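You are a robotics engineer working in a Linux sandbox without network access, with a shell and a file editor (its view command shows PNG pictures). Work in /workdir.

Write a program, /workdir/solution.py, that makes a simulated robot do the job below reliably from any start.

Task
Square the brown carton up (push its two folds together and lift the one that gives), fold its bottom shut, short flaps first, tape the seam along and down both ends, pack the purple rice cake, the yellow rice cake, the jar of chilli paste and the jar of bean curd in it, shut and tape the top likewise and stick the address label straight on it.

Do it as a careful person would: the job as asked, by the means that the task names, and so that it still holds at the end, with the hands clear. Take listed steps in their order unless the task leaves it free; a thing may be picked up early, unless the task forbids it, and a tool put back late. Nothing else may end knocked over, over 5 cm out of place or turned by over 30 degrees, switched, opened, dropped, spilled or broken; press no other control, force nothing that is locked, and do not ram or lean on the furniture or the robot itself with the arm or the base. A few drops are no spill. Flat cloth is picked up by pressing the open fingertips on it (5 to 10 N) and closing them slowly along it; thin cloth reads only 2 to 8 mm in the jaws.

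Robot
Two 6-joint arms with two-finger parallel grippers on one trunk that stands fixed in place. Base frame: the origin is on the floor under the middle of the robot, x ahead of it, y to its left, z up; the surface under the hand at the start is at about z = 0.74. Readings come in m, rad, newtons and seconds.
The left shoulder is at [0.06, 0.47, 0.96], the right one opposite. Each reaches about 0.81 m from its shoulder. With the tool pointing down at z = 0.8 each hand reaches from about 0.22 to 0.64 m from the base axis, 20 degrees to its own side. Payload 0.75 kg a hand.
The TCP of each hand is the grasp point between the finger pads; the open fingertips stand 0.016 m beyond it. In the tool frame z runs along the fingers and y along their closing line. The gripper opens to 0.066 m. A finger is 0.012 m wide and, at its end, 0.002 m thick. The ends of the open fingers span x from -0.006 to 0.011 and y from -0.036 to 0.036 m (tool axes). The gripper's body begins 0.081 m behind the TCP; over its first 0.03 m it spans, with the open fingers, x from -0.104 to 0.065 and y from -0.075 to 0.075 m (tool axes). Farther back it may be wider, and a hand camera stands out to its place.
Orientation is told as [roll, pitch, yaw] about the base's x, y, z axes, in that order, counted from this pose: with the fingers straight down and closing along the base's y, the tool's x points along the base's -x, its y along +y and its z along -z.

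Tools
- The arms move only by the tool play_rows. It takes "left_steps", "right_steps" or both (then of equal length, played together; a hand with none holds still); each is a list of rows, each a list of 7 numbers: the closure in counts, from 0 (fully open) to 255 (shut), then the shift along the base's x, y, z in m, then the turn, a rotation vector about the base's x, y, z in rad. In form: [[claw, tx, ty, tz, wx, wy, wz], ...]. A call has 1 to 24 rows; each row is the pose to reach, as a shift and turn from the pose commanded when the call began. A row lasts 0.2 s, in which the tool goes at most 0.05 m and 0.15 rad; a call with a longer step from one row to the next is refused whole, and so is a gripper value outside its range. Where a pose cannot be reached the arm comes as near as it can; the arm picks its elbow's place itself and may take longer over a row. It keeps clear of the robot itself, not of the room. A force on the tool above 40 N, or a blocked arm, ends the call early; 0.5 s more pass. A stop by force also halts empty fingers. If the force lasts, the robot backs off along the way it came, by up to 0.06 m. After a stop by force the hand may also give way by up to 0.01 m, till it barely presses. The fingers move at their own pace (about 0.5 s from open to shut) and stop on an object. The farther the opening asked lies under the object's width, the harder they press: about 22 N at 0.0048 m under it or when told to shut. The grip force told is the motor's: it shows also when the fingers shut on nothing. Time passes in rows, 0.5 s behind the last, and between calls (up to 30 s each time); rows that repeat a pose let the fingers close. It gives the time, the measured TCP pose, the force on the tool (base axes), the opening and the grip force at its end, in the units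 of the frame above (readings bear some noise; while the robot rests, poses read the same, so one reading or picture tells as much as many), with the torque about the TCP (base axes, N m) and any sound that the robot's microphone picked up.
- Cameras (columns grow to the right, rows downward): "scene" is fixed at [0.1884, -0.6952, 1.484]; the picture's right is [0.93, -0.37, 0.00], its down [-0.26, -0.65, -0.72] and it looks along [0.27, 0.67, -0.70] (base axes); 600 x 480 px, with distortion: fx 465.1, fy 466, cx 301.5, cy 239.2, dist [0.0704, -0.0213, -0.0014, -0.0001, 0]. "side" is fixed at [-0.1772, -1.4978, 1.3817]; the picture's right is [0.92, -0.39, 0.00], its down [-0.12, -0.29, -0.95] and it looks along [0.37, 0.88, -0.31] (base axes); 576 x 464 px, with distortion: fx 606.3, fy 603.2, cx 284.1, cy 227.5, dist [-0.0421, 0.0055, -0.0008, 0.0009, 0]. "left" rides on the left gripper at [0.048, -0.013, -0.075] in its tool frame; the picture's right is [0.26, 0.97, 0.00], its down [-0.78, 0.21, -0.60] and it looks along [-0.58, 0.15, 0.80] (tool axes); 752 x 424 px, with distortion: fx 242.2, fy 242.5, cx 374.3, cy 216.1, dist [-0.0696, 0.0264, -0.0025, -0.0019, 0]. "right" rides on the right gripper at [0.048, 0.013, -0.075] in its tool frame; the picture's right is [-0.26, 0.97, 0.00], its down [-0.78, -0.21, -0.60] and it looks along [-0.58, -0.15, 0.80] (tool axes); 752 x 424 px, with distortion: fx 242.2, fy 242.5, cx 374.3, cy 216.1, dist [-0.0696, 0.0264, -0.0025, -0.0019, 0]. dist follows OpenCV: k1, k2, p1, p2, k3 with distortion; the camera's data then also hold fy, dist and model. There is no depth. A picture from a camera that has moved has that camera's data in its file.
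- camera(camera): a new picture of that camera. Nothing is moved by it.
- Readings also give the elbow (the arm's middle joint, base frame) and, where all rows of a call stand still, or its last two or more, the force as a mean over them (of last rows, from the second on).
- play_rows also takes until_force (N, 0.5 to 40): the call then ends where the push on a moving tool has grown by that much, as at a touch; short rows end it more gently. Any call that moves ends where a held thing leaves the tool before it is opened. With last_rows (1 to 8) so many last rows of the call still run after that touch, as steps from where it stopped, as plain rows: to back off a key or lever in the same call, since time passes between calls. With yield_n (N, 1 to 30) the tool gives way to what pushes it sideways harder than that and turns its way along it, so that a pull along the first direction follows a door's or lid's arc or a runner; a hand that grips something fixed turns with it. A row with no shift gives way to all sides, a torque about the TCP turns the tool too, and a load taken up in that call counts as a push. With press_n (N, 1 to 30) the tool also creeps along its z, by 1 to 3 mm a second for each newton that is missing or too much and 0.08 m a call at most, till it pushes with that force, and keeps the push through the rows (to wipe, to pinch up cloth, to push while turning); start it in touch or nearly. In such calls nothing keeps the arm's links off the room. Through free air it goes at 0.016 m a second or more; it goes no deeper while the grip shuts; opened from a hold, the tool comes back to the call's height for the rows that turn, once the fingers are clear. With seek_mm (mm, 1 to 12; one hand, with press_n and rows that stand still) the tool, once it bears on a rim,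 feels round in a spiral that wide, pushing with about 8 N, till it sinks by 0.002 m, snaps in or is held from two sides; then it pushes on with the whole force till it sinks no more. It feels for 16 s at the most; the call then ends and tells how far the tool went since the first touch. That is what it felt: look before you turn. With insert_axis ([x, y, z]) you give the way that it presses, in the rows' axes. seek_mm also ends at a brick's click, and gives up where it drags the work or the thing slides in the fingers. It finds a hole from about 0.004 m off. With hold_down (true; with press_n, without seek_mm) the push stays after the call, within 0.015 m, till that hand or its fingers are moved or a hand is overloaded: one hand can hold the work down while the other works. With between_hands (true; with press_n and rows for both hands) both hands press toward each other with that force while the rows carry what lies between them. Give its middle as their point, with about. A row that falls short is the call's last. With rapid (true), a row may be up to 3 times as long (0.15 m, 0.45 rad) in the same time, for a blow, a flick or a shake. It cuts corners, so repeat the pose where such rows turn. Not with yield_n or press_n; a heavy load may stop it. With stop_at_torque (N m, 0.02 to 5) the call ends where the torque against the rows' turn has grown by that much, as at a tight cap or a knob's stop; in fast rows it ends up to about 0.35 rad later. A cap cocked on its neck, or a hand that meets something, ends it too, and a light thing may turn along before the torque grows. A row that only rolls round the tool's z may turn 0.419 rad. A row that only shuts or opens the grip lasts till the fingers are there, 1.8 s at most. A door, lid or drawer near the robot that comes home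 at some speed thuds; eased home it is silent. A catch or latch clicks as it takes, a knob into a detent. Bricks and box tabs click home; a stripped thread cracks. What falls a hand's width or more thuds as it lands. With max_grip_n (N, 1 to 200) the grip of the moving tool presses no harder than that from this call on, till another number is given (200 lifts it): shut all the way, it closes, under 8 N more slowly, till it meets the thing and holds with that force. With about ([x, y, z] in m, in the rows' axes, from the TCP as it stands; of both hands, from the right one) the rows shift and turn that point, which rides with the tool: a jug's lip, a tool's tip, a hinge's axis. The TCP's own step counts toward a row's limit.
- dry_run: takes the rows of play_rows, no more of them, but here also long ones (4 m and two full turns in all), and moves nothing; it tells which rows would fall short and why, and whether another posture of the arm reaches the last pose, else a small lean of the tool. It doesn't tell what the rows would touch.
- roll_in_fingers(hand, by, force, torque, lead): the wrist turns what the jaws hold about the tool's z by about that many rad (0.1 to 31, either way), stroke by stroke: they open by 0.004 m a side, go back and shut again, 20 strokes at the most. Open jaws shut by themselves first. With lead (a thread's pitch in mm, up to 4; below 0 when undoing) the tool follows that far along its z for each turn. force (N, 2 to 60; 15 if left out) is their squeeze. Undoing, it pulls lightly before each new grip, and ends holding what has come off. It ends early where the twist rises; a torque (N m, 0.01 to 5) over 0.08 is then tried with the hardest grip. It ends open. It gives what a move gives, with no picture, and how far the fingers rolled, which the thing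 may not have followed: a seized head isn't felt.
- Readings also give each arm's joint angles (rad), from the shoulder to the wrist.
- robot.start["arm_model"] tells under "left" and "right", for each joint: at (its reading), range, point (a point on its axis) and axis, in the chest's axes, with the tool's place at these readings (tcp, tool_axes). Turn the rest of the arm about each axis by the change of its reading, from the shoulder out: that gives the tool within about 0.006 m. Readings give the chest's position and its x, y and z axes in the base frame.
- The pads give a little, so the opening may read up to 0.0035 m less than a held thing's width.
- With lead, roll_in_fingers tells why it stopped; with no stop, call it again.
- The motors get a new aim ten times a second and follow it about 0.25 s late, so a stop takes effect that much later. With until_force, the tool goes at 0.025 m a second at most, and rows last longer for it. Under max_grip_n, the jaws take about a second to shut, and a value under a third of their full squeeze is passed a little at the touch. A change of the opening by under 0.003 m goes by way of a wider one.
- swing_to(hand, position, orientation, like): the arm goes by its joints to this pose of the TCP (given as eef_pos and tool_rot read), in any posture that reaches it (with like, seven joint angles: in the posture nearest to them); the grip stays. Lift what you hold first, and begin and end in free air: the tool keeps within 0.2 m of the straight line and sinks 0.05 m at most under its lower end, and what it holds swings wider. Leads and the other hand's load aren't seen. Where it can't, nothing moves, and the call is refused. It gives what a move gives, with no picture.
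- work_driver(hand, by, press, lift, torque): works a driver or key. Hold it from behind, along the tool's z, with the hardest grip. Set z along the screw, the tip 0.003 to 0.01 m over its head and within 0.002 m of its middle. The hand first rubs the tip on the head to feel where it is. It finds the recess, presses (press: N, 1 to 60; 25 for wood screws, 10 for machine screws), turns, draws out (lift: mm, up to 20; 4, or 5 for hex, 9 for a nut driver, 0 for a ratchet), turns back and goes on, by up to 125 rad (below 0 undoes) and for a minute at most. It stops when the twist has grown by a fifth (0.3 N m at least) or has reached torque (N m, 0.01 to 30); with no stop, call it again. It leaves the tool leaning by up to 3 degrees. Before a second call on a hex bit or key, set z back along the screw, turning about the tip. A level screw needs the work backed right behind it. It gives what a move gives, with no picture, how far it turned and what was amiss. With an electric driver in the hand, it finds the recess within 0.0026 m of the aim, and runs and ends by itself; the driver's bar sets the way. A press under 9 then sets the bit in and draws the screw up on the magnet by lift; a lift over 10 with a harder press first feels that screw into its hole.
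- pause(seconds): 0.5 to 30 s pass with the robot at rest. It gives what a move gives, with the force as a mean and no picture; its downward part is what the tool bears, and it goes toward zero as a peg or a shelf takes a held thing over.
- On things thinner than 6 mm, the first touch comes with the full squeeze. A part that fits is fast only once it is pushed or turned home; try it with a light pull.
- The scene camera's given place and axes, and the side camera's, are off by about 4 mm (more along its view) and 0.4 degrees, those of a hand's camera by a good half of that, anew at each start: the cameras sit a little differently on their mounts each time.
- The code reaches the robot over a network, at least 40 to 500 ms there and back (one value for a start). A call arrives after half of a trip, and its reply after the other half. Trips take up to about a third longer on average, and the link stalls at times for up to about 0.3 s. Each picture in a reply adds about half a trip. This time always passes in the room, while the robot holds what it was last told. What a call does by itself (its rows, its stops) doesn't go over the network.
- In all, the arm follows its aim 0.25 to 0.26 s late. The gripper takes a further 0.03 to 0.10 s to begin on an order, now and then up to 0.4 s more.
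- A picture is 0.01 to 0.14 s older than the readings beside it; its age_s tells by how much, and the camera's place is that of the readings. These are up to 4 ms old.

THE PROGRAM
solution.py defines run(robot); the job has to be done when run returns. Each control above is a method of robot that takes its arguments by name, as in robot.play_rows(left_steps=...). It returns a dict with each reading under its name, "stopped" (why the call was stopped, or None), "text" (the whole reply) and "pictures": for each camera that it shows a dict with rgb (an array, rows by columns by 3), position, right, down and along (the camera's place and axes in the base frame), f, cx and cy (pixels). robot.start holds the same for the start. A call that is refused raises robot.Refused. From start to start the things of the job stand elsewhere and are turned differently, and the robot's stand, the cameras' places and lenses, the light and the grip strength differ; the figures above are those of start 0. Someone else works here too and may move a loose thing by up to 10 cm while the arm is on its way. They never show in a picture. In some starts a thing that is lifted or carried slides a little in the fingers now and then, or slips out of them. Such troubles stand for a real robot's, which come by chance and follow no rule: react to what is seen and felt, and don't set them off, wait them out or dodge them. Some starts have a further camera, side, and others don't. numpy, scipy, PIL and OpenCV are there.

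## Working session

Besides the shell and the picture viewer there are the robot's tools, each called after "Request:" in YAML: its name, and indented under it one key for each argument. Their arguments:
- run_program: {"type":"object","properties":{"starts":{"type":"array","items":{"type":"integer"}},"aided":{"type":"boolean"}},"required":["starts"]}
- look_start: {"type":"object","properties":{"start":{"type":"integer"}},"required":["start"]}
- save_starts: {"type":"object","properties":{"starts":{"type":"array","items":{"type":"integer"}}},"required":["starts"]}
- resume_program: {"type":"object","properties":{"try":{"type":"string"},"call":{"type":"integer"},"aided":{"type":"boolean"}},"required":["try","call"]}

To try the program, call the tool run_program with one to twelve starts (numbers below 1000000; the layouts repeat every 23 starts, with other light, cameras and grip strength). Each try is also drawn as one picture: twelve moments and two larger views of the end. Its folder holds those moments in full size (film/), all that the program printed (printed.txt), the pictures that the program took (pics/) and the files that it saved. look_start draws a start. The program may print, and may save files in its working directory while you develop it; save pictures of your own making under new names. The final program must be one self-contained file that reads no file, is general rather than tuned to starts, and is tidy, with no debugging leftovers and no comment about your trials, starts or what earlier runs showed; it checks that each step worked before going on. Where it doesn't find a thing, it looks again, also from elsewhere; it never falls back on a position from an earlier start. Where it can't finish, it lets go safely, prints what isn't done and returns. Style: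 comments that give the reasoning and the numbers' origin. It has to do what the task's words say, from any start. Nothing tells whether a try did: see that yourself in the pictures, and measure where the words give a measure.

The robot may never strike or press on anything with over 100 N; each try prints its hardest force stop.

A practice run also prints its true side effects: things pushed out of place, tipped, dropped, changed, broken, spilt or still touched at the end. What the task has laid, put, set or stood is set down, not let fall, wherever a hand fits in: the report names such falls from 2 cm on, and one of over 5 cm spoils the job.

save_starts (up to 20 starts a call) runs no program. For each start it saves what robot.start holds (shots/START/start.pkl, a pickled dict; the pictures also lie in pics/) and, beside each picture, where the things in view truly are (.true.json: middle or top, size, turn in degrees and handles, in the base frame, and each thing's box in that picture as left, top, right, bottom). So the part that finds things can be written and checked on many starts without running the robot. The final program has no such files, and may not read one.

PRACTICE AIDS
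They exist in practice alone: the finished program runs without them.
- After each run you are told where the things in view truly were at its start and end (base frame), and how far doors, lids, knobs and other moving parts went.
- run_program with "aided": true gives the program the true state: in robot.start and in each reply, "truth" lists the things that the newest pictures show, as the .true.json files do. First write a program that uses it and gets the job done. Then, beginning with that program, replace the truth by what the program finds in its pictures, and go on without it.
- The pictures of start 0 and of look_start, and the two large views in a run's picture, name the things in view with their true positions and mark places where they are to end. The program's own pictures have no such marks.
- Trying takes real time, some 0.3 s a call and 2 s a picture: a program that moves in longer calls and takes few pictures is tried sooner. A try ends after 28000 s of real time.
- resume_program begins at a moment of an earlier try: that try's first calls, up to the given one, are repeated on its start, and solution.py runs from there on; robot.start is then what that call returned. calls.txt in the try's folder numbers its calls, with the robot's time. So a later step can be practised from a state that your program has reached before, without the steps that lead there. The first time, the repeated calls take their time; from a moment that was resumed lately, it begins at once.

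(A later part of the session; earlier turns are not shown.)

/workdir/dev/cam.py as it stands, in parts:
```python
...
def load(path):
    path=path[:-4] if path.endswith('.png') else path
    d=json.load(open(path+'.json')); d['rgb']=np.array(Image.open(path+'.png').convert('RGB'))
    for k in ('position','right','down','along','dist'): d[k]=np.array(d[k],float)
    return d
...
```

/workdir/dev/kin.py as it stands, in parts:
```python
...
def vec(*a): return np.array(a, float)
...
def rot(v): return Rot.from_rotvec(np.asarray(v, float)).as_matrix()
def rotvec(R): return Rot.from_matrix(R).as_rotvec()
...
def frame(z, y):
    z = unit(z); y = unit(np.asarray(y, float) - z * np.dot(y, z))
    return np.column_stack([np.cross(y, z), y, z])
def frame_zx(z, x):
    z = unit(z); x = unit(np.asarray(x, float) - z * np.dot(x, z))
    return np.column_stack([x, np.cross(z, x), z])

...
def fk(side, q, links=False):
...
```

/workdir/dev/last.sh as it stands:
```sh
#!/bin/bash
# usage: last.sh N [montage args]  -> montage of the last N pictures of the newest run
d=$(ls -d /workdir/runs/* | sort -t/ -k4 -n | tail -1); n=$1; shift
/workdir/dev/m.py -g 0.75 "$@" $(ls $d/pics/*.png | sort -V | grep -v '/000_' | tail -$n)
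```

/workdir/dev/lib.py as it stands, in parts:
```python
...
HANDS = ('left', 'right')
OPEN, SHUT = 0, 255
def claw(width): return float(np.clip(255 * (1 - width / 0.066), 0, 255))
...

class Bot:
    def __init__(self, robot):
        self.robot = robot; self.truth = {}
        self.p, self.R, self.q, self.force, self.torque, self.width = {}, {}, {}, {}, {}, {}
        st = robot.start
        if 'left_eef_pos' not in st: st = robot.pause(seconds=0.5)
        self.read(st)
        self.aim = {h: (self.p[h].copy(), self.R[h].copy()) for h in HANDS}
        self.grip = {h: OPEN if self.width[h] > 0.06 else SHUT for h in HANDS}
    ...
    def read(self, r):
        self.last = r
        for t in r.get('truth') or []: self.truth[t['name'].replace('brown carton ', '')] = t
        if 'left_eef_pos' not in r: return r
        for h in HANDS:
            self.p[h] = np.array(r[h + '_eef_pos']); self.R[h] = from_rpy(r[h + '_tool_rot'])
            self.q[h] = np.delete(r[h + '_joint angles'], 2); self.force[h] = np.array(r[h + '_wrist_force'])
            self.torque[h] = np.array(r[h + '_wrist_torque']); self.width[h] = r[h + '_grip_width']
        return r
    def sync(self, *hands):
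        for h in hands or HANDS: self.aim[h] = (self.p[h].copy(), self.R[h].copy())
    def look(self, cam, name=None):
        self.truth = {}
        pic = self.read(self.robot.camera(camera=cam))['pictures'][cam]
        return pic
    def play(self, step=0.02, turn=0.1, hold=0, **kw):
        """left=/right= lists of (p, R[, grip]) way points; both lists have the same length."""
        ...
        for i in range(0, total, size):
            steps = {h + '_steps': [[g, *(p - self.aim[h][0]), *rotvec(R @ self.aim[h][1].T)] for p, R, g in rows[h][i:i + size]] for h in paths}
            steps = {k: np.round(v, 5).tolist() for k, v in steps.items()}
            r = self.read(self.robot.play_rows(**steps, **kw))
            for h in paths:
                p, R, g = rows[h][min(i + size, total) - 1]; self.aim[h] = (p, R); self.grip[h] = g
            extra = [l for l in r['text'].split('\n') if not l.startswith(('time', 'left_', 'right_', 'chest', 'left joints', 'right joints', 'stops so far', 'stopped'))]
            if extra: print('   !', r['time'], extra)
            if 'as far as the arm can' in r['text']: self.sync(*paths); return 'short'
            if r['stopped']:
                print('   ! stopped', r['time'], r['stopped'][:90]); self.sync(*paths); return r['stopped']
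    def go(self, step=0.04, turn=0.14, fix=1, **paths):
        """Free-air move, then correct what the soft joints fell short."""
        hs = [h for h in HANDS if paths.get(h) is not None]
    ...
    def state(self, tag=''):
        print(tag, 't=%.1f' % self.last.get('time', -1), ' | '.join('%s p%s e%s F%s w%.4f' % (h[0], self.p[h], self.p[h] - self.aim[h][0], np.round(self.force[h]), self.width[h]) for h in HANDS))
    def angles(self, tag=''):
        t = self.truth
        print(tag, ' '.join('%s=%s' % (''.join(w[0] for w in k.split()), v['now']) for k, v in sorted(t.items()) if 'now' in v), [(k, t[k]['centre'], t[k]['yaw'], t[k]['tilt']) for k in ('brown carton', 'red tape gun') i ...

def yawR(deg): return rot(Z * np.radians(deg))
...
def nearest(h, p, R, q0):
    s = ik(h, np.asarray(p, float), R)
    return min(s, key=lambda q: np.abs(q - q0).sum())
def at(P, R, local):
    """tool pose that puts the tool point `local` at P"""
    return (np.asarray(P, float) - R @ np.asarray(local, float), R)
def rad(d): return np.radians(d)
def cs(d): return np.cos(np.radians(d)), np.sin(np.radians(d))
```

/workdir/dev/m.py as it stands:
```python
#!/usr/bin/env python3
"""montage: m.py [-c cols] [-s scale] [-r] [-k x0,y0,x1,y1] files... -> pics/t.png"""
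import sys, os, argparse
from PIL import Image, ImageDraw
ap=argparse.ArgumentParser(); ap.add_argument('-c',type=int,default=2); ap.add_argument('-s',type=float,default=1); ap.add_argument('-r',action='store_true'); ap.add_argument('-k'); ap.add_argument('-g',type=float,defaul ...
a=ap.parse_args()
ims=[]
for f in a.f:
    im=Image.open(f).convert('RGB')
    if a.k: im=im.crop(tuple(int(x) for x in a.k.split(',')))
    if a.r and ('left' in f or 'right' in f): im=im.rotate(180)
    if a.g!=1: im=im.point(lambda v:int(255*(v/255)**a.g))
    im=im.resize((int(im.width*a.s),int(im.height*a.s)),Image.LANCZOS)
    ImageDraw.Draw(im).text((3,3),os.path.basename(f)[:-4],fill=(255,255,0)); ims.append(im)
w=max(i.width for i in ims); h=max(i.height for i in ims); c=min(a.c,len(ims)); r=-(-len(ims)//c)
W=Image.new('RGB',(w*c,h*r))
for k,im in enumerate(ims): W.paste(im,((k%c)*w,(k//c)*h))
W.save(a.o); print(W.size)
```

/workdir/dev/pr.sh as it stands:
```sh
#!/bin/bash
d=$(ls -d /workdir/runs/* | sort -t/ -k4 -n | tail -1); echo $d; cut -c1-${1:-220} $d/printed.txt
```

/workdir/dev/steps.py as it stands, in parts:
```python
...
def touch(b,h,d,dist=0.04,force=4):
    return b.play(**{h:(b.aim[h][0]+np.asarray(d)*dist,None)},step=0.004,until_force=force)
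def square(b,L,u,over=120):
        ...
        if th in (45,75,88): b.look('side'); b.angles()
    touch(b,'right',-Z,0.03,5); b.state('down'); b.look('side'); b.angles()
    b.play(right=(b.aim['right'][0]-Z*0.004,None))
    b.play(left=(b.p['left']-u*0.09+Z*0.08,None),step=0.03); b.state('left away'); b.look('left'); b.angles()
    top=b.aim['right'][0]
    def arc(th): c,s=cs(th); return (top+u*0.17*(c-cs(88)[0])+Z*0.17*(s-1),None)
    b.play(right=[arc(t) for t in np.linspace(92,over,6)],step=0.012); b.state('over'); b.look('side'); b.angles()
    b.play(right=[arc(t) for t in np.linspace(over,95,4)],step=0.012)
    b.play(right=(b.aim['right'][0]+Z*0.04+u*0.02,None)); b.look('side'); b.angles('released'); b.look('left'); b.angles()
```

```bash
cd /workdir; python3 - <<'E'
import re
s=open('dev/lib.py').read()
s=s.replace("""            if 'as far as the arm can' in r['text']: self.sync(*paths); return 'short'
            if r['stopped']:
                print('   ! stopped', r['time'], r['stopped'][:90]); self.sync(*paths); return r['stopped']
""","""            if 'as far as the arm can' in r['text']: self.sync(*paths); return 'short'
            if r['stopped']:
                print('   ! stopped', r['time'], r['stopped'][:90]); self.sync(); return r['stopped']
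            for h in HANDS: LOG.append((h, self.aim[h][0], self.aim[h][1], self.p[h], self.R[h], self.q[h], self.force[h], self.torque[h]))
""")
s=s.replace("class Bot:","LOG = []\ndef savelog():\n    import pickle; pickle.dump(LOG, open('log.pkl', 'wb'))\n\nclass Bot:")
open('dev/lib.py','w').write(s)
E
cat > solution.py <<'E'
import sys; sys.path.insert(0,'/workdir/dev')
from steps import *
def run(robot):
    b=Bot(robot)
    c=b.truth['brown carton']; u=yawR(c['yaw'])@X
    L=vec(*c['centre'][:2],0.74)-u*0.12
    v=np.cross(Z,u); Rf=L+u*0.41
    def RL(t): c,s=cs(t); return frame_zx(u*s-Z*c,-u)
    c,s=cs(20); RR=frame(-u*s-Z*c,-u)
    tl=vec(-0.006,0,0.016); tr=vec(0,-0.033,0.016)
    b.go(left=at(L-u*0.02+Z*0.12,RL(15),tl)+(claw(0.04),), right=at(Rf+u*0.012+Z*0.12,RR,tr)+(OPEN,))
    b.play(left=at(L-u*0.02+Z*0.015,RL(15),tl), right=at(Rf+u*0.012+Z*0.015,RR,tr)); b.state('low')
    for h in HANDS: touch(b,h,-Z); b.state(h)
    b.sync()
    for k in range(16):
        b.play(left=(b.aim['left'][0]+u*0.004,None), right=(b.aim['right'][0]-u*0.004,None))
        if (b.force['right']-b.force['left'])@u/2>8: break
    b.state('push')
    def span(): return np.linalg.norm(b.p['left']+b.R['left']@tl-b.p['right']-b.R['right']@tr)
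    print(span())
    b.play(right=(b.aim['right'][0]+Z*0.06,None),step=0.012); b.state('lift'); print(span())
    for k in range(10):
        b.play(left=(b.aim['left'][0]+u*0.003+Z*0.001-X*0.0015,None), right=(b.aim['right'][0]-u*0.004+Z*0.001-X*0.001,None)); b.state('crack'); print(span())
        if k%2: b.look('left'); b.angles()
        if b.force['right']@u>22: break
    b.look('side'); b.look('right')
    savelog()
E
```

```text
(no output)
```

Request:
run_program:
  starts: [16]
  aided: true

```text
start 16: the program ran to its end; ended at 27 s after 31 calls; force stops 0; side effects: pc carton is still touched; pc carton right is still touched; pc carton left is still touched; picture: runs/015_start16/film.png
truly, at the start (base frame, m): brown carton middle [0.41, -0.015, 0.742], turned -90.0 degrees; purple rice cake middle [0.335, 0.185, 0.758], turned -87.0 degrees; brown carton inside top [0.36, -0.015, 0.828], turned -90.0 degrees; yellow rice cake middle [0.302, 0.298, 0.758], turned -35.0 degrees; jar of chilli paste middle [0.42, 0.278, 0.769], turned 174.0 degrees; jar of bean curd middle [0.616, 0.156, 0.769], turned 180.0 degrees; address label middle [0.515, 0.285, 0.815], turned -90.0 degrees; brown carton left bottom flap middle [0.315, 0.02, 0.749], turned to 0.0 degrees (shut 90.0, open 0.0); brown carton front bottom flap middle [0.311, -0.015, 0.742], turned to 0.0 degrees (shut 90.0, open 0.0); brown carton left wall middle [0.41, 0.02, 0.749], turned to 2.0 degrees (shut 90.0, open 0.0); brown carton back bottom flap middle [0.311, -0.185, 0.752], turned to 0.0 degrees (shut 90.0, open 0.0); brown carton back wall middle [0.41, -0.185, 0.752], turned to 178.0 degrees (shut 90.0, open 0.0); brown carton left top flap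 middle [0.505, 0.02, 0.749], turned to 0.0 degrees (shut 90.0, open 0.0); brown carton front top flap middle [0.509, -0.015, 0.742], turned to 0.0 degrees (shut 90.0, open 0.0); brown carton right bottom flap middle [0.315, -0.22, 0.745], turned to -0.0 degrees (shut 90.0, open 0.0); brown carton right wall middle [0.41, -0.22, 0.745], turned to 2.0 degrees (shut 90.0, open 0.0)
truly, at the end (base frame, m): brown carton middle [0.418, -0.008, 0.759], turned -90.0 degrees; purple rice cake middle [0.335, 0.185, 0.758], turned -87.0 degrees; brown carton inside top [0.368, 0.005, 0.845], turned -90.0 degrees; yellow rice cake middle [0.302, 0.298, 0.758], turned -35.0 degrees; jar of chilli paste middle [0.42, 0.278, 0.769], turned 174.0 degrees; jar of bean curd middle [0.616, 0.156, 0.769], turned 180.0 degrees; address label middle [0.515, 0.285, 0.815], turned -90.0 degrees; brown carton right wall middle [0.416, -0.21, 0.791], turned to 2.0 degrees (shut 90.0, open 0.0); brown carton left wall middle [0.418, 0.028, 0.761], turned to 2.0 degrees (shut 90.0, open 0.0); brown carton back wall middle [0.416, -0.174, 0.793], turned to 178.0 degrees (shut 90.0, open 0.0); brown carton right bottom flap middle [0.321, -0.209, 0.791], turned to -0.0 degrees (shut 90.0, open 0.0); brown carton right top flap middle [0.511, -0.211, 0.791], turned to -0.0 degrees (shut 90.0, open 0.0); brown carton left top flap middle [0.513, 0.027, 0.761], turned to 0.0 degrees (shut 90.0, open 0.0); brown carton left bottom flap middle [0.323, 0.029, 0.761], turned to 0.0 degrees (shut 90.0, open 0.0); brown carton back bottom flap middle [0.318, -0.174, 0.793], turned to 0.0 degrees (shut 90.0, open 0.0); brown carton back top flap middle [0.515, -0.175, 0.793], turned to 0.0 degrees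 (shut 90.0, open 0.0)
truly, parts that move: brown carton left bottom flap turns from 90 (shut) to 0 (open) degrees: 0 at the start, 0 to 0 on the way, 0 at the end; brown carton front bottom flap turns from 90 (shut) to 0 (open) degrees: 0 at the start, 0 to 0 on the way, 0 at the end; brown carton left wall turns from 90 (shut) to 0 (open) degrees: 2 at the start, 2 to 2 on the way, 2 at the end; brown carton back bottom flap turns from 90 (shut) to 0 (open) degrees: 0 at the start, 0 to 0 on the way, 0 at the end; brown carton back wall turns from 90 (shut) to 0 (open) degrees: 178 at the start, 178 to 178 on the way, 178 at the end; brown carton left top flap turns from 90 (shut) to 0 (open) degrees: 0 at the start, 0 to 0 on the way, 0 at the end; brown carton front top flap turns from 90 (shut) to 0 (open) degrees: 0 at the start, 0 to 0 on the way, 0 at the end; brown carton right bottom flap turns from 90 (shut) to 0 (open) degrees: -0 at the start, -0 to -0 on the way, -0 at the end
[-0.002 -0.011 -0.008] F[ 0. -2. -2.] w0.0663
0.40127012022732267
crack t=18.9 l p[0.419 0.113 0.756] e[ 0.008  0.015 -0.001] F[-3.  7.  1.] w0.0403 | r p[ 0.411 -0.268  0.821] e[ 0.    -0.015 -0.009] F[-0. -6. -2.] w0.0663
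0.4009832065223142
crack t=19.7 l p[0.419 0.113 0.756] e[ 0.01   0.017 -0.002] F[-4.  9.  2.] w0.0398 | r p[ 0.412 -0.268  0.822] e[ 0.002 -0.019 -0.009] F[-0. -8. -1.] w0.0663
0.40119855367613494
 bbf=0.0 btf=0.0 bw=178.0 lbf=0.0 ltf=0.0 lw=2.0 rbf=-0.0 rtf=-0.0 rw=2.0 [('brown carton', [0.415, -0.01, 0.757], -91.0, 8)]
crack t=20.6 l p[0.419 0.113 0.756] e[ 0.012  0.02  -0.003] F[-4. 12.  3.] w0.0398 | r p[ 0.413 -0.269  0.823] e[ 0.004 -0.023 -0.009] F[ -2. -10.  -1.] w0.0663
0.40121639644623985
crack t=21.4 l p[0.42  0.113 0.756] e[ 0.014  0.023 -0.004] F[-4. 12.  1.] w0.0398 | r p[ 0.413 -0.268  0.823] e[ 0.006 -0.026 -0.01 ] F[  0. -12.  -0.] w0.0663
0.40117033494030685
 bbf=0.0 btf=0.0 bw=178.0 lbf=0.0 ltf=0.0 lw=2.0 rbf=-0.0 rtf=-0.0 rw=2.0 [('brown carton', [0.416, -0.01, 0.758], -91.0, 8)]
crack t=22.3 l p[0.42  0.113 0.756] e[ 0.015  0.026 -0.005] F[-2. 13.  1.] w0.0398 | r p[ 0.413 -0.267  0.823] e[ 0.007 -0.03  -0.011] F[ -0. -12.  -1.] w0.0663
0.40067079622742513
crack t=23.1 l p[0.42  0.114 0.756] e[ 0.017  0.03  -0.006] F[-3. 16.  1.] w0.0398 | r p[ 0.414 -0.267  0.824] e[ 0.008 -0.033 -0.011] F[ -0. -14.   0.] w0.0663
0.4009313442025258
 bbf=0.0 btf=0.0 bw=178.0 lbf=0.0 ltf=0.0 lw=2.0 rbf=-0.0 rtf=-0.0 rw=2.0 [('brown carton', [0.416, -0.009, 0.758], -91.0, 8)]
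crack t=24.0 l p[0.42  0.114 0.756] e[ 0.019  0.033 -0.007] F[-4. 17.  2.] w0.0398 | r p[ 0.413 -0.267  0.824] e[ 0.009 -0.037 -0.012] F[ -0. -16.   0.] w0.0664
0.40093849162645373
crack t=24.7 l p[0.421 0.114 0.756] e[ 0.02   0.036 -0.008] F[-3. 20.  2.] w0.0398 | r p[ 0.414 -0.266  0.824] e[ 0.011 -0.041 -0.013] F[ -1. -18.  -0.] w0.0664
0.40104519460582433
 bbf=0.0 btf=0.0 bw=178.0 lbf=0.0 ltf=0.0 lw=2.0 rbf=-0.0 rtf=-0.0 rw=2.0 [('brown carton', [0.417, -0.009, 0.758], -91.0, 8)]
crack t=25.6 l p[0.421 0.114 0.756] e[ 0.022  0.039 -0.009] F[-4. 21.  1.] w0.0400 | r p[ 0.416 -0.266  0.825] e[ 0.013 -0.044 -0.013] F[ -2. -20.   1.] w0.0664
0.40116655698500076
crack t=26.4 l p[0.422 0.115 0.756] e[ 0.024  0.043 -0.01 ] F[-4. 23.  1.] w0.0401 | r p[ 0.416 -0.265  0.826] e[ 0.015 -0.047 -0.013] F[ -1. -21.   0.] w0.0664
0.4012381663853569
 bbf=0.0 btf=0.0 bw=178.0 lbf=0.0 ltf=0.0 lw=2.0 rbf=-0.0 rtf=-0.0 rw=2.0 [('brown carton', [0.418, -0.008, 0.759], -90.0, 8)]
```

```bash
cd /workdir; dev/last.sh 3 -c 2 -r; ls runs/015_start16; python3 - <<'E'
import sys; sys.path.insert(0,'dev')
from lib import *
import pickle,glob
L=pickle.load(open(glob.glob('runs/015_start16/**/log.pkl',recursive=True)[0],'rb'))
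def jac(h,q):
    p,R=fk(h,q); J=np.zeros((6,6))
    for i in range(6):
        d=np.zeros(6); d[i]=1e-5; p2,R2=fk(h,q+d); J[:3,i]=(p2-p)/1e-5; J[3:,i]=rotvec(R2@R.T)/1e-5
    return J
for hh in HANDS:
  D=[];T=[]
  for h,ap,aR,p,R,q,F,M in L[-44:]:
    if h!=hh: continue
    qa=nearest(h,ap,aR,q); qm=nearest(h,p,R,q); tau=-jac(h,qm).T@np.r_[F,M]
    D.append(qa-qm);T.append(tau)
  D=np.array(D);T=np.array(T)
  print(hh,np.round(D[-1],4),T[-1])
  print([np.round(np.polyfit(D[-11:,i],T[-11:,i],1),2) for i in range(6)])
E
```

```text
(1504, 928)
calls.txt
film
film.png
log.pkl
pics
printed.txt
solution.py
left [ 0.084 -0.001 -0.03   0.041 -0.01   0.012] [ 6.543 -3.033 -6.519  2.66  -2.97   0.36 ]
[array([94.42, -1.38]), array([236.27,  -2.42]), array([301.99,   2.73]), array([62.01,  0.07]), array([100.67,  -1.79]), array([32.82, -0.05])]
right [ 0.102 -0.012 -0.021  0.062 -0.004 -0.002] [ 7.143 -1.295 -3.653  3.057 -0.627  0.2  ]
[array([71.42, -0.15]), array([-57.42,  -1.79]), array([166.62,  -0.02]), array([63.61, -0.82]), array([95.24, -0.01]), array([14.51,  0.18])]
```

View /workdir/pics/t.png

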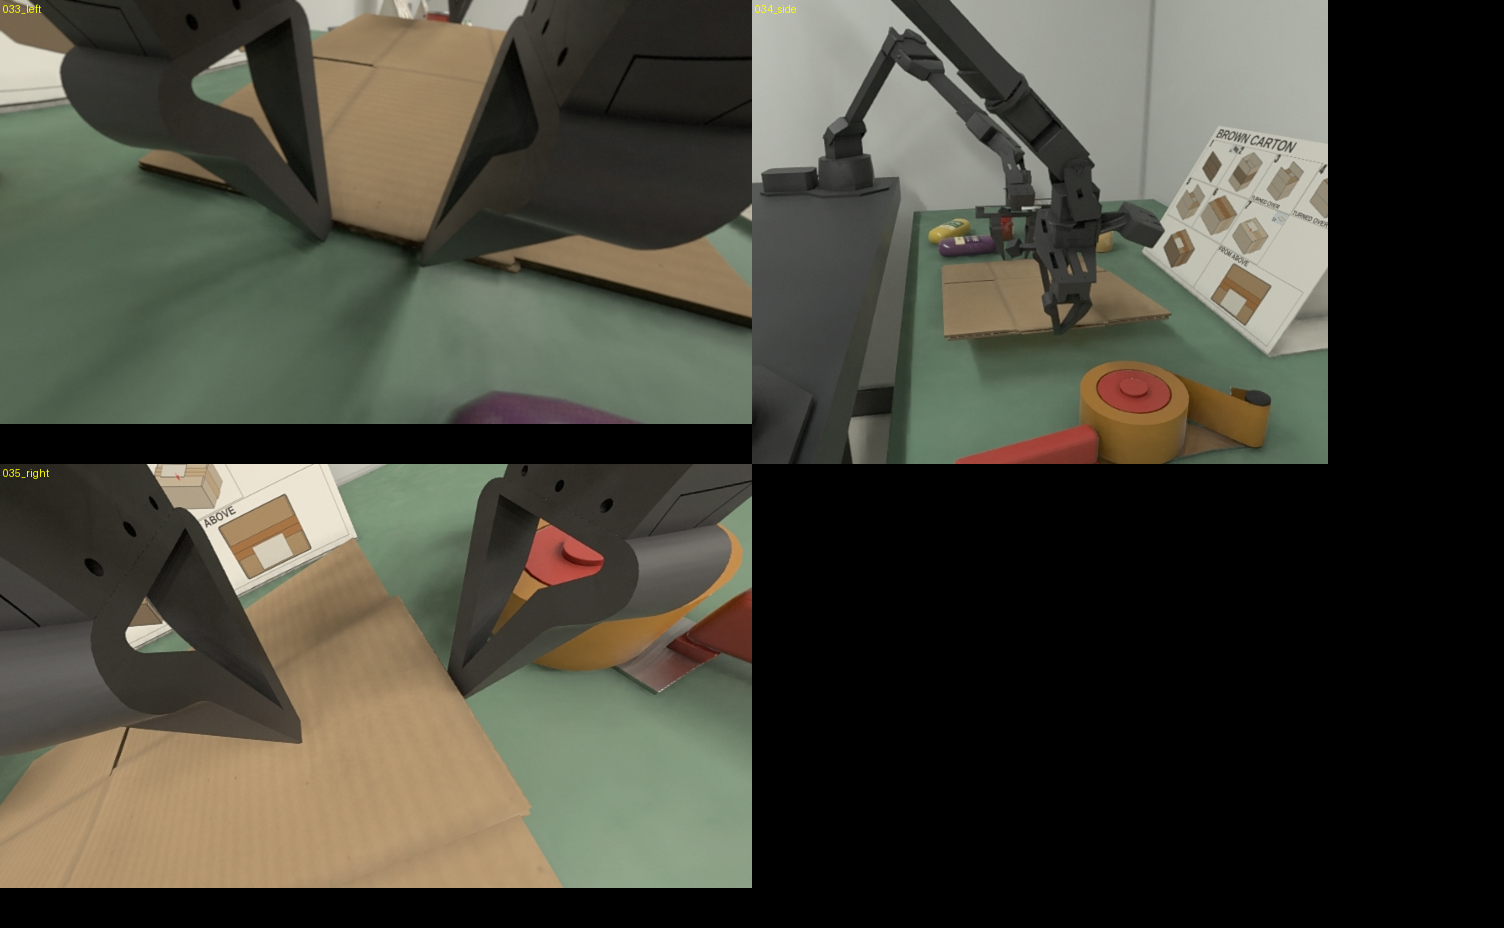

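```bash
cd /workdir; tail -5 runs/015_start16/calls.txt | cut -c1-100; cat >> dev/lib.py <<'E'
KJ = vec(75, 250, 220, 55, 90, 20)
def jac(h, q):
    p, R = fk(h, q); J = np.zeros((6, 6))
    for i in range(6):
        d = np.zeros(6); d[i] = 1e-5; p2, R2 = fk(h, q + d); J[:3, i] = (p2 - p) / 1e-5; J[3:, i] = rotvec(R2 @ R.T) / 1e-5
    return J
def loaded(b, h, p, R, F, point=(0, 0, 0)):
    """command under which the soft arm stands at (p, R) while its tool point pushes with F"""
    q = nearest(h, p, R, b.q[h]); F = np.asarray(F, float)
    return fk(h, q + jac(h, q).T @ np.r_[F, np.cross(R @ np.asarray(point, float), F)] / KJ)
E
cat > solution.py <<'E'
import sys; sys.path.insert(0,'/workdir/dev')
from steps import *
def run(robot):
    b=Bot(robot); b.grip={'left':claw(0.04),'right':OPEN}
    u=-Y
    tl=vec(-0.006,0,0.016); tr=vec(0,-0.033,0.016)
    def span(): return np.linalg.norm(b.p['left']+b.R['left']@tl-b.p['right']-b.R['right']@tr)
    P=b.p['right']+b.R['right']@tr; R0=b.R['right']
    b.play(right=(b.aim['right'][0]+Z*0.0,None)); P=b.aim['right'][0]+R0@tr
    for k in range(1,8):
        b.play(right=at(P,rot(-X*rad(5*k))@R0,tr)); b.state(k); print(span(), b.R['right'][:,2])
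        if span()<0.397: break
    b.look('left'); b.angles(); b.look('side'); b.look('right')
E
```

```text
27 25.6 s play_rows
28 26.4 s play_rows
29 26.5 s camera
30 26.6 s camera
31 26.7 s camera
```

Request:
resume_program:
  try: "runs/015_start16"
  call: 31
  aided: true

```text
start 16: the program ran to its end; ended at 32 s after 9 calls; force stops 0; side effects: none; picture: runs/016_start16/film.png
truly, at the start (base frame, m): brown carton middle [0.41, -0.015, 0.742], turned -90.0 degrees; purple rice cake middle [0.335, 0.185, 0.758], turned -87.0 degrees; brown carton inside top [0.36, -0.015, 0.828], turned -90.0 degrees; yellow rice cake middle [0.302, 0.298, 0.758], turned -35.0 degrees; jar of chilli paste middle [0.42, 0.278, 0.769], turned 174.0 degrees; jar of bean curd middle [0.616, 0.156, 0.769], turned 180.0 degrees; address label middle [0.515, 0.285, 0.815], turned -90.0 degrees; brown carton left bottom flap middle [0.315, 0.02, 0.749], turned to 0.0 degrees (shut 90.0, open 0.0); brown carton front bottom flap middle [0.311, -0.015, 0.742], turned to 0.0 degrees (shut 90.0, open 0.0); brown carton left wall middle [0.41, 0.02, 0.749], turned to 2.0 degrees (shut 90.0, open 0.0); brown carton back bottom flap middle [0.311, -0.185, 0.752], turned to 0.0 degrees (shut 90.0, open 0.0); brown carton back wall middle [0.41, -0.185, 0.752], turned to 178.0 degrees (shut 90.0, open 0.0); brown carton left top flap middle [0.505, 0.02, 0.749], turned to 0.0 degrees (shut 90.0, open 0.0); brown carton front top flap middle [0.509, -0.015, 0.742], turned to 0.0 degrees (shut 90.0, open 0.0); brown carton right bottom flap middle [0.315, -0.22, 0.745], turned to -0.0 degrees (shut 90.0, open 0.0); brown carton right wall middle [0.41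, -0.22, 0.745], turned to 2.0 degrees (shut 90.0, open 0.0)
truly, at the end (base frame, m): brown carton middle [0.413, -0.043, 0.742], turned -87.0 degrees; purple rice cake middle [0.335, 0.185, 0.758], turned -87.0 degrees; brown carton inside top [0.363, -0.046, 0.828], turned -87.0 degrees; yellow rice cake middle [0.302, 0.298, 0.758], turned -35.0 degrees; jar of chilli paste middle [0.42, 0.278, 0.769], turned 174.0 degrees; jar of bean curd middle [0.616, 0.156, 0.769], turned 180.0 degrees; address label middle [0.515, 0.285, 0.815], turned -90.0 degrees; brown carton back wall middle [0.422, -0.213, 0.752], turned to 178.0 degrees (shut 90.0, open 0.0); brown carton left wall middle [0.411, -0.008, 0.749], turned to 2.0 degrees (shut 90.0, open 0.0); brown carton right wall middle [0.424, -0.248, 0.745], turned to 2.0 degrees (shut 90.0, open 0.0); brown carton back bottom flap middle [0.324, -0.218, 0.751], turned to 0.3 degrees (shut 90.0, open 0.0); brown carton right bottom flap middle [0.329, -0.253, 0.745], turned to -0.0 degrees (shut 90.0, open 0.0); brown carton left bottom flap middle [0.316, -0.013, 0.749], turned to 0.1 degrees (shut 90.0, open 0.0); brown carton left top flap middle [0.506, -0.003, 0.749], turned to 0.1 degrees (shut 90.0, open 0.0); brown carton back top flap middle [0.521, -0.207, 0.751], turned to 0.3 degrees (shut 90.0, open 0.0); brown carton right top flap middle [0.519, -0.243, 0.745], turned to -0.0 degrees (shut 90.0, open 0.0)
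truly, parts that move: brown carton left bottom flap turns from 90 (shut) to 0 (open) degrees: 0 at the start, 0 to 0.1 on the way, 0.1 at the end; brown carton front bottom flap turns from 90 (shut) to 0 (open) degrees: 0 at the start, 0 to 0 on the way, 0 at the end; brown carton left wall turns from 90 (shut) to 0 (open) degrees: 2 at the start, 2 to 2 on the way, 2 at the end; brown carton back bottom flap turns from 90 (shut) to 0 (open) degrees: 0 at the start, 0 to 0.3 on the way, 0.3 at the end; brown carton back wall turns from 90 (shut) to 0 (open) degrees: 178 at the start, 178 to 178 on the way, 178 at the end; brown carton left top flap turns from 90 (shut) to 0 (open) degrees: 0 at the start, 0 to 0.1 on the way, 0.1 at the end; brown carton front top flap turns from 90 (shut) to 0 (open) degrees: 0 at the start, 0 to 0 on the way, 0 at the end; brown carton right bottom flap turns from 90 (shut) to 0 (open) degrees: -0 at the start, -0 to -0 on the way, -0 at the end
1 t=28.3 l p[0.422 0.115 0.756] e[ 0. -0.  0.] F[-4. 21.  1.] w0.0400 | r p[ 0.418 -0.263  0.83 ] e[0.002 0.    0.006] F[ -4. -21.   3.] w0.0661
0.40141082533226075 [ 0.027  0.229 -0.973]
2 t=29.1 l p[0.422 0.115 0.756] e[ 0. -0.  0.] F[-4. 23.  1.] w0.0400 | r p[ 0.418 -0.261  0.828] e[0.002 0.    0.007] F[ -3. -21.   3.] w0.0661
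0.4016765394694962 [ 0.018  0.141 -0.99 ]
3 t=29.9 l p[0.422 0.114 0.756] e[ 0. -0.  0.] F[-3. 20.  1.] w0.0400 | r p[ 0.419 -0.259  0.828] e[0.003 0.    0.009] F[ -3. -23.   6.] w0.0660
0.40209672388898265 [ 0.014  0.055 -0.998]
4 t=30.7 l p[0.422 0.114 0.756] e[ 0.001 -0.     0.   ] F[-3. 21.  2.] w0.0400 | r p[ 0.422 -0.258  0.83 ] e[ 0.006 -0.     0.014] F[ -4. -26.  10.] w0.0658
0.4033268430944332 [ 0.02  -0.022 -1.   ]
5 t=31.5 l p[0.411 0.089 0.762] e[-0.011 -0.025  0.006] F[-2.  1. -0.] w0.0399 | r p[ 0.408 -0.226  0.825] e[-0.008  0.031  0.012] F[-3. -0.  1.] w0.0659
0.34606261158939683 [ 0.014 -0.089 -0.996]
 bbf=0.3 btf=0.3 bw=178.0 lbf=0.1 ltf=0.1 lw=2.0 rbf=-0.0 rtf=-0.0 rw=2.0 [('brown carton', [0.415, -0.04, 0.742], -88.0, 0)]
```

```bash
cd /workdir; python3 -c "import mujoco" 2>&1 | tail -1; cat > solution.py <<'E'
import sys; sys.path.insert(0,'/workdir/dev')
from steps import *
def trial(b,tL,tR,raiseL,raiseR,lift=0.025):
    b.look('scene'); c=b.truth['brown carton']; u=yawR(c['yaw'])@X
    L=vec(*c['centre'][:2],0.74)-u*0.12; Rf=L+u*0.41
    c,s=cs(tL); RL=frame_zx(u*s-Z*c,-u); c,s=cs(tR); RR=frame_zx(-u*s-Z*c,u)
    t=vec(-0.006,0,0.016); g=(claw(0.03),)
    b.go(left=at(L-u*0.012+Z*0.05,RL,t)+g, right=at(Rf+u*0.012+Z*0.05,RR,t)+g)
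    b.play(left=at(L-u*0.012+Z*0.012,RL,t), right=at(Rf+u*0.012+Z*0.012,RR,t))
    for h in HANDS: touch(b,h,-Z)
    z0={h:b.p[h][2] for h in HANDS}; R={'left':RL,'right':RR}; d={'left':u,'right':-u}
    for h,up in (('left',raiseL),('right',raiseR)):
        for k in range(8):
            e=z0[h]+up-b.p[h][2]
            if e<0.0007: break
            b.play(**{h:(b.aim[h][0]+Z*max(e*0.7,0.0015),None)})
    for k in range(16):
        b.play(**{h:(b.aim[h][0]+d[h]*0.004,None) for h in HANDS})
        if (b.force['right']-b.force['left'])@u/2>6: break
    def span(): return np.linalg.norm(b.p['left']+b.R['left']@t-b.p['right']-b.R['right']@t)
    s0=span(); P={h:b.p[h].copy() for h in HANDS}; up=[round((b.p[h][2]-z0[h])*1000,1) for h in HANDS]
    out=[]
    for F in (7,10,13,16,19,22):
        b.play(left=loaded(b,'left',P['left'],RL,u*F-Z*1,t), right=loaded(b,'right',P['right']+Z*lift,RR,-u*F+Z*3,t),step=0.01)
        out.append('%.0f/%.0f:%.1f'%(-b.force['left']@u,b.force['right']@u,(span()-s0)*1000))
    b.state('end'); b.look('left'); a=b.truth['left wall']['now']
    print('TRIAL',tL,tR,raiseL,raiseR,'up',up,' '.join(out),'angle',a, 'tilt',b.truth['brown carton']['tilt'])
    b.play(left=(P['left']+u*0.004,RL),right=(P['right']-u*0.004+Z*0.003,RR),step=0.01)
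    b.play(left=(P['left']-u*0.015+Z*0.006,RL),right=(P['right']+u*0.015+Z*0.006,RR),step=0.01)
    b.play(left=(P['left']-u*0.015+Z*0.05,RL),right=(P['right']+u*0.015+Z*0.05,RR))
    b.look('left'); b.angles('released')
def run(robot):
    b=Bot(robot)
    for a in ((15,15,0,0),(21,15,0,0),(15,17,0,0.006),(21,17,0,0.006),(26,17,0,0.006),(21,17,0,0.004)):
        trial(b,*a)
    savelog()
E
```

```text
(no output)
```

Request:
run_program:
  starts: [16]
  aided: true

```text
start 16: the program ran to its end; ended at 158 s after 175 calls; force stops 0; side effects: none; picture: runs/017_start16/film.png
truly, at the start (base frame, m): brown carton middle [0.41, -0.015, 0.742], turned -90.0 degrees; purple rice cake middle [0.335, 0.185, 0.758], turned -87.0 degrees; brown carton inside top [0.36, -0.015, 0.828], turned -90.0 degrees; yellow rice cake middle [0.302, 0.298, 0.758], turned -35.0 degrees; jar of chilli paste middle [0.42, 0.278, 0.769], turned 174.0 degrees; jar of bean curd middle [0.616, 0.156, 0.769], turned 180.0 degrees; address label middle [0.515, 0.285, 0.815], turned -90.0 degrees; brown carton left bottom flap middle [0.315, 0.02, 0.749], turned to 0.0 degrees (shut 90.0, open 0.0); brown carton front bottom flap middle [0.311, -0.015, 0.742], turned to 0.0 degrees (shut 90.0, open 0.0); brown carton left wall middle [0.41, 0.02, 0.749], turned to 2.0 degrees (shut 90.0, open 0.0); brown carton back bottom flap middle [0.311, -0.185, 0.752], turned to 0.0 degrees (shut 90.0, open 0.0); brown carton back wall middle [0.41, -0.185, 0.752], turned to 178.0 degrees (shut 90.0, open 0.0); brown carton left top flap middle [0.505, 0.02, 0.749], turned to 0.0 degrees (shut 90.0, open 0.0); brown carton front top flap middle [0.509, -0.015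, 0.742], turned to 0.0 degrees (shut 90.0, open 0.0); brown carton right bottom flap middle [0.315, -0.22, 0.745], turned to -0.0 degrees (shut 90.0, open 0.0); brown carton right wall middle [0.41, -0.22, 0.745], turned to 2.0 degrees (shut 90.0, open 0.0)
truly, at the end (base frame, m): brown carton middle [0.414, -0.109, 0.742], turned -92.0 degrees; purple rice cake middle [0.335, 0.185, 0.758], turned -87.0 degrees; brown carton inside top [0.364, -0.108, 0.828], turned -92.0 degrees; yellow rice cake middle [0.302, 0.298, 0.758], turned -35.0 degrees; jar of chilli paste middle [0.42, 0.278, 0.769], turned 174.0 degrees; jar of bean curd middle [0.616, 0.156, 0.769], turned 180.0 degrees; address label middle [0.515, 0.285, 0.815], turned -90.0 degrees; red tape gun middle [0.463, -0.478, 0.769], turned 9.0 degrees; brown carton left wall middle [0.415, -0.074, 0.749], turned to 2.0 degrees (shut 90.0, open 0.0); brown carton right wall middle [0.408, -0.315, 0.745], turned to 2.0 degrees (shut 90.0, open 0.0); brown carton left top flap middle [0.51, -0.077, 0.749], turned to 0.0 degrees (shut 90.0, open 0.0); brown carton left bottom flap middle [0.32, -0.072, 0.749], turned to 0.0 degrees (shut 90.0, open 0.0); brown carton back wall middle [0.409, -0.279, 0.752], turned to 178.0 degrees (shut 90.0, open 0.0); brown carton right bottom flap middle [0.313, -0.312, 0.745], turned to -0.0 degrees (shut 90.0, open 0.0); brown carton right top flap middle [0.503, -0.317, 0.745], turned to -0.0 degrees (shut 90.0, open 0.0); brown carton front top flap middle [0.512, -0.112, 0.742], turned to 0.0 degrees (shut 90.0, open 0.0)
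truly, parts that move: brown carton left bottom flap turns from 90 (shut) to 0 (open) degrees: 0 at the start, 0 to 0 on the way, 0 at the end; brown carton front bottom flap turns from 90 (shut) to 0 (open) degrees: 0 at the start, 0 to 0 on the way, 0 at the end; brown carton left wall turns from 90 (shut) to 0 (open) degrees: 2 at the start, 2 to 2 on the way, 2 at the end; brown carton back bottom flap turns from 90 (shut) to 0 (open) degrees: 0 at the start, 0 to 0.1 on the way, 0.1 at the end; brown carton back wall turns from 90 (shut) to 0 (open) degrees: 178 at the start, 178 to 178 on the way, 178 at the end; brown carton left top flap turns from 90 (shut) to 0 (open) degrees: 0 at the start, 0 to 0 on the way, 0 at the end; brown carton front top flap turns from 90 (shut) to 0 (open) degrees: 0 at the start, 0 to 0.1 on the way, 0 at the end; brown carton right bottom flap turns from 90 (shut) to 0 (open) degrees: -0 at the start, -0.1 to -0 on the way, -0 at the end
003] F[-1.  1.  0.] w0.0300 | r p[ 0.391 -0.259  0.8  ] e[-0.005 -0.003 -0.006] F[ 0. -2. -1.] w0.0301
TRIAL 15 17 0 0.006 up [np.float64(2.3), np.float64(11.3)] 1/0:-20.3 2/0:-35.5 1/-0:-48.3 1/-1:-63.5 1/1:-75.0 1/2:-91.8 angle 2.0 tilt 0
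released bbf=0.1 btf=0.1 bw=178.0 ltf=0.0 lw=2.0 rbf=-0.0 rtf=-0.0 rw=2.0 [('brown carton', [0.415, -0.032, 0.742], -91.0, 0), ('red tape gun', [0.424, -0.426, 0.769], 10.0, 0)]
   ! stopped 76.1 stopped in row 8 (left hand): the force on the tool changed by as much as was asked; the c
   ! stopped 77.3 stopped in row 3 (right hand): the force on the tool changed by as much as was asked; the 
end t=97.7 l p[0.382 0.002 0.77 ] e[-0.     0.005 -0.006] F[-1.  1.  1.] w0.0300 | r p[ 0.398 -0.244  0.807] e[-0.    -0.007 -0.004] F[ 1.  0. -2.] w0.0301
TRIAL 21 17 0 0.006 up [np.float64(4.7), np.float64(11.8)] 3/0:-21.9 2/-0:-34.9 -1/1:-48.6 1/-1:-61.9 2/0:-71.5 1/-1:-83.6 angle 2.0 tilt 0
released bbf=0.1 btf=0.1 bw=178.0 ltf=0.0 lw=2.0 rbf=-0.0 rtf=-0.0 rw=2.0 [('brown carton', [0.414, -0.074, 0.742], -91.0, 0), ('red tape gun', [0.427, -0.435, 0.769], 4.0, 0)]
   ! stopped 107.3 stopped in row 8 (left hand): the force on the tool changed by as much as was asked; the c
   ! stopped 108.5 stopped in row 3 (right hand): the force on the tool changed by as much as was asked; the 
end t=128.9 l p[ 0.38  -0.037  0.776] e[ 0.002  0.002 -0.003] F[-0.  1.  0.] w0.0301 | r p[ 0.394 -0.288  0.809] e[-0.002 -0.004 -0.004] F[ 1.  0. -2.] w0.0299
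TRIAL 26 17 0 0.006 up [np.float64(5.7), np.float64(12.6)] 3/1:-21.6 3/-0:-34.6 3/1:-47.6 2/-0:-60.5 3/0:-73.0 1/-0:-87.2 angle 2.0 tilt 0
released bbf=0.1 btf=0.1 bw=178.0 ltf=0.0 lw=2.0 rbf=-0.0 rtf=-0.0 rw=2.0 [('brown carton', [0.414, -0.11, 0.742], -91.0, 0), ('red tape gun', [0.444, -0.469, 0.769], 10.0, 0)]
   ! stopped 138.7 stopped in row 8 (left hand): the force on the tool changed by as much as was asked; the c
   ! stopped 140.0 stopped in row 4 (right hand): the force on the tool changed by as much as was asked; the 
end t=153.3 l p[ 0.381 -0.038  0.771] e[ 0.001  0.005 -0.007] F[-1.  1.  0.] w0.0302 | r p[ 0.399 -0.367  0.793] e[-0.001 -0.002 -0.   ] F[-0. -1. -1.] w0.0303
TRIAL 21 17 0 0.004 up [np.float64(4.7), np.float64(4.6)] 3/1:-27.4 -2/1:-38.2 3/0:-50.6 2/-0:-62.7 1/0:-75.4 1/1:-88.3 angle 2.0 tilt 0
released bw=178.0 ftf=0.0 lbf=0.0 ltf=0.0 lw=2.0 rbf=-0.0 rtf=-0.0 rw=2.0 [('brown carton', [0.414, -0.109, 0.742], -92.0, 0), ('red tape gun', [0.463, -0.478, 0.769], 9.0, 0)]
```

```bash
cd /workdir; dev/pr.sh 200 | grep -v stopped
```

```text
/workdir/runs/017_start16
end t=19.6 l p[0.419 0.108 0.756] e[ 0.032  0.051 -0.014] F[ 0. 21.  1.] w0.0300 | r p[ 0.407 -0.31   0.786] e[ 0.009 -0.042 -0.008] F[  1. -19.  -1.] w0.0300
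TRIAL 15 15 0 0 up [np.float64(-0.1), np.float64(1.5)] 7/6:-0.9 10/8:-1.1 13/13:-1.2 16/14:-1.2 20/17:-1.5 21/19:-1.6 angle 2.0 tilt 3
released bbf=0.0 bw=178.0 lbf=0.0 ltf=0.0 lw=2.0 rbf=-0.0 rtf=-0.0 rw=2.0 [('brown carton', [0.417, -0.015, 0.742], -91.0, 0), ('red tape gun', [0.424, -0.426, 0.769], 10.0, 0)]
end t=41.1 l p[0.393 0.062 0.768] e[ 0.     0.004 -0.004] F[1. 0. 1.] w0.0303 | r p[ 0.407 -0.272  0.79 ] e[-0.001 -0.006 -0.006] F[ 0. -0. -1.] w0.0300
TRIAL 21 15 0 0 up [np.float64(3.3), np.float64(2.1)] 2/0:-17.7 1/-0:-36.3 1/-0:-48.3 -0/0:-64.7 -0/-0:-75.1 0/0:-86.6 angle 2.0 tilt 0
released bw=178.0 ftf=0.0 lbf=0.0 ltf=0.0 lw=2.0 rbf=-0.0 rtf=-0.0 rw=2.0 [('brown carton', [0.417, -0.01, 0.742], -92.0, 0), ('red tape gun', [0.424, -0.426, 0.769], 10.0, 0)]
end t=66.8 l p[0.397 0.06  0.768] e[-0.     0.004 -0.003] F[-1.  1.  0.] w0.0300 | r p[ 0.391 -0.259  0.8  ] e[-0.005 -0.003 -0.006] F[ 0. -2. -1.] w0.0301
TRIAL 15 17 0 0.006 up [np.float64(2.3), np.float64(11.3)] 1/0:-20.3 2/0:-35.5 1/-0:-48.3 1/-1:-63.5 1/1:-75.0 1/2:-91.8 angle 2.0 tilt 0
released bbf=0.1 btf=0.1 bw=178.0 ltf=0.0 lw=2.0 rbf=-0.0 rtf=-0.0 rw=2.0 [('brown carton', [0.415, -0.032, 0.742], -91.0, 0), ('red tape gun', [0.424, -0.426, 0.769], 10.0, 0)]
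end t=97.7 l p[0.382 0.002 0.77 ] e[-0.     0.005 -0.006] F[-1.  1.  1.] w0.0300 | r p[ 0.398 -0.244  0.807] e[-0.    -0.007 -0.004] F[ 1.  0. -2.] w0.0301
TRIAL 21 17 0 0.006 up [np.float64(4.7), np.float64(11.8)] 3/0:-21.9 2/-0:-34.9 -1/1:-48.6 1/-1:-61.9 2/0:-71.5 1/-1:-83.6 angle 2.0 tilt 0
released bbf=0.1 btf=0.1 bw=178.0 ltf=0.0 lw=2.0 rbf=-0.0 rtf=-0.0 rw=2.0 [('brown carton', [0.414, -0.074, 0.742], -91.0, 0), ('red tape gun', [0.427, -0.435, 0.769], 4.0, 0)]
end t=128.9 l p[ 0.38  -0.037  0.776] e[ 0.002  0.002 -0.003] F[-0.  1.  0.] w0.0301 | r p[ 0.394 -0.288  0.809] e[-0.002 -0.004 -0.004] F[ 1.  0. -2.] w0.0299
TRIAL 26 17 0 0.006 up [np.float64(5.7), np.float64(12.6)] 3/1:-21.6 3/-0:-34.6 3/1:-47.6 2/-0:-60.5 3/0:-73.0 1/-0:-87.2 angle 2.0 tilt 0
released bbf=0.1 btf=0.1 bw=178.0 ltf=0.0 lw=2.0 rbf=-0.0 rtf=-0.0 rw=2.0 [('brown carton', [0.414, -0.11, 0.742], -91.0, 0), ('red tape gun', [0.444, -0.469, 0.769], 10.0, 0)]
end t=153.3 l p[ 0.381 -0.038  0.771] e[ 0.001  0.005 -0.007] F[-1.  1.  0.] w0.0302 | r p[ 0.399 -0.367  0.793] e[-0.001 -0.002 -0.   ] F[-0. -1. -1.] w0.0303
TRIAL 21 17 0 0.004 up [np.float64(4.7), np.float64(4.6)] 3/1:-27.4 -2/1:-38.2 3/0:-50.6 2/-0:-62.7 1/0:-75.4 1/1:-88.3 angle 2.0 tilt 0
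released bw=178.0 ftf=0.0 lbf=0.0 ltf=0.0 lw=2.0 rbf=-0.0 rtf=-0.0 rw=2.0 [('brown carton', [0.414, -0.109, 0.742], -92.0, 0), ('red tape gun', [0.463, -0.478, 0.769], 9.0, 0)]
```

```bash
cd /workdir; ls runs/006_start16/pics runs/007_start16/pics runs/008_start16/pics | grep png | tr '\n' ' '; dev/m.py -r -g 0.7 -c 2 -s 3 -k 250,120,500,260 runs/006_start16/pics/*[1-9]*_left.png runs/006_start16/pics/*[1-9]*_right.png runs/007_start16/pics/0[1-9]*_left.png runs/007_start16/pics/0[1-9]*_right.png
```

```text
000_left.png 000_right.png 000_scene.png 000_side.png 007_left.png 008_right.png 021_left.png 022_right.png 030_left.png 031_right.png 032_right.png 047_left.png 048_right.png 033_right.png 037_left.png 041_left.png 045_left.png 047_left.png 049_left.png 050_side.png (1500, 2100)
```

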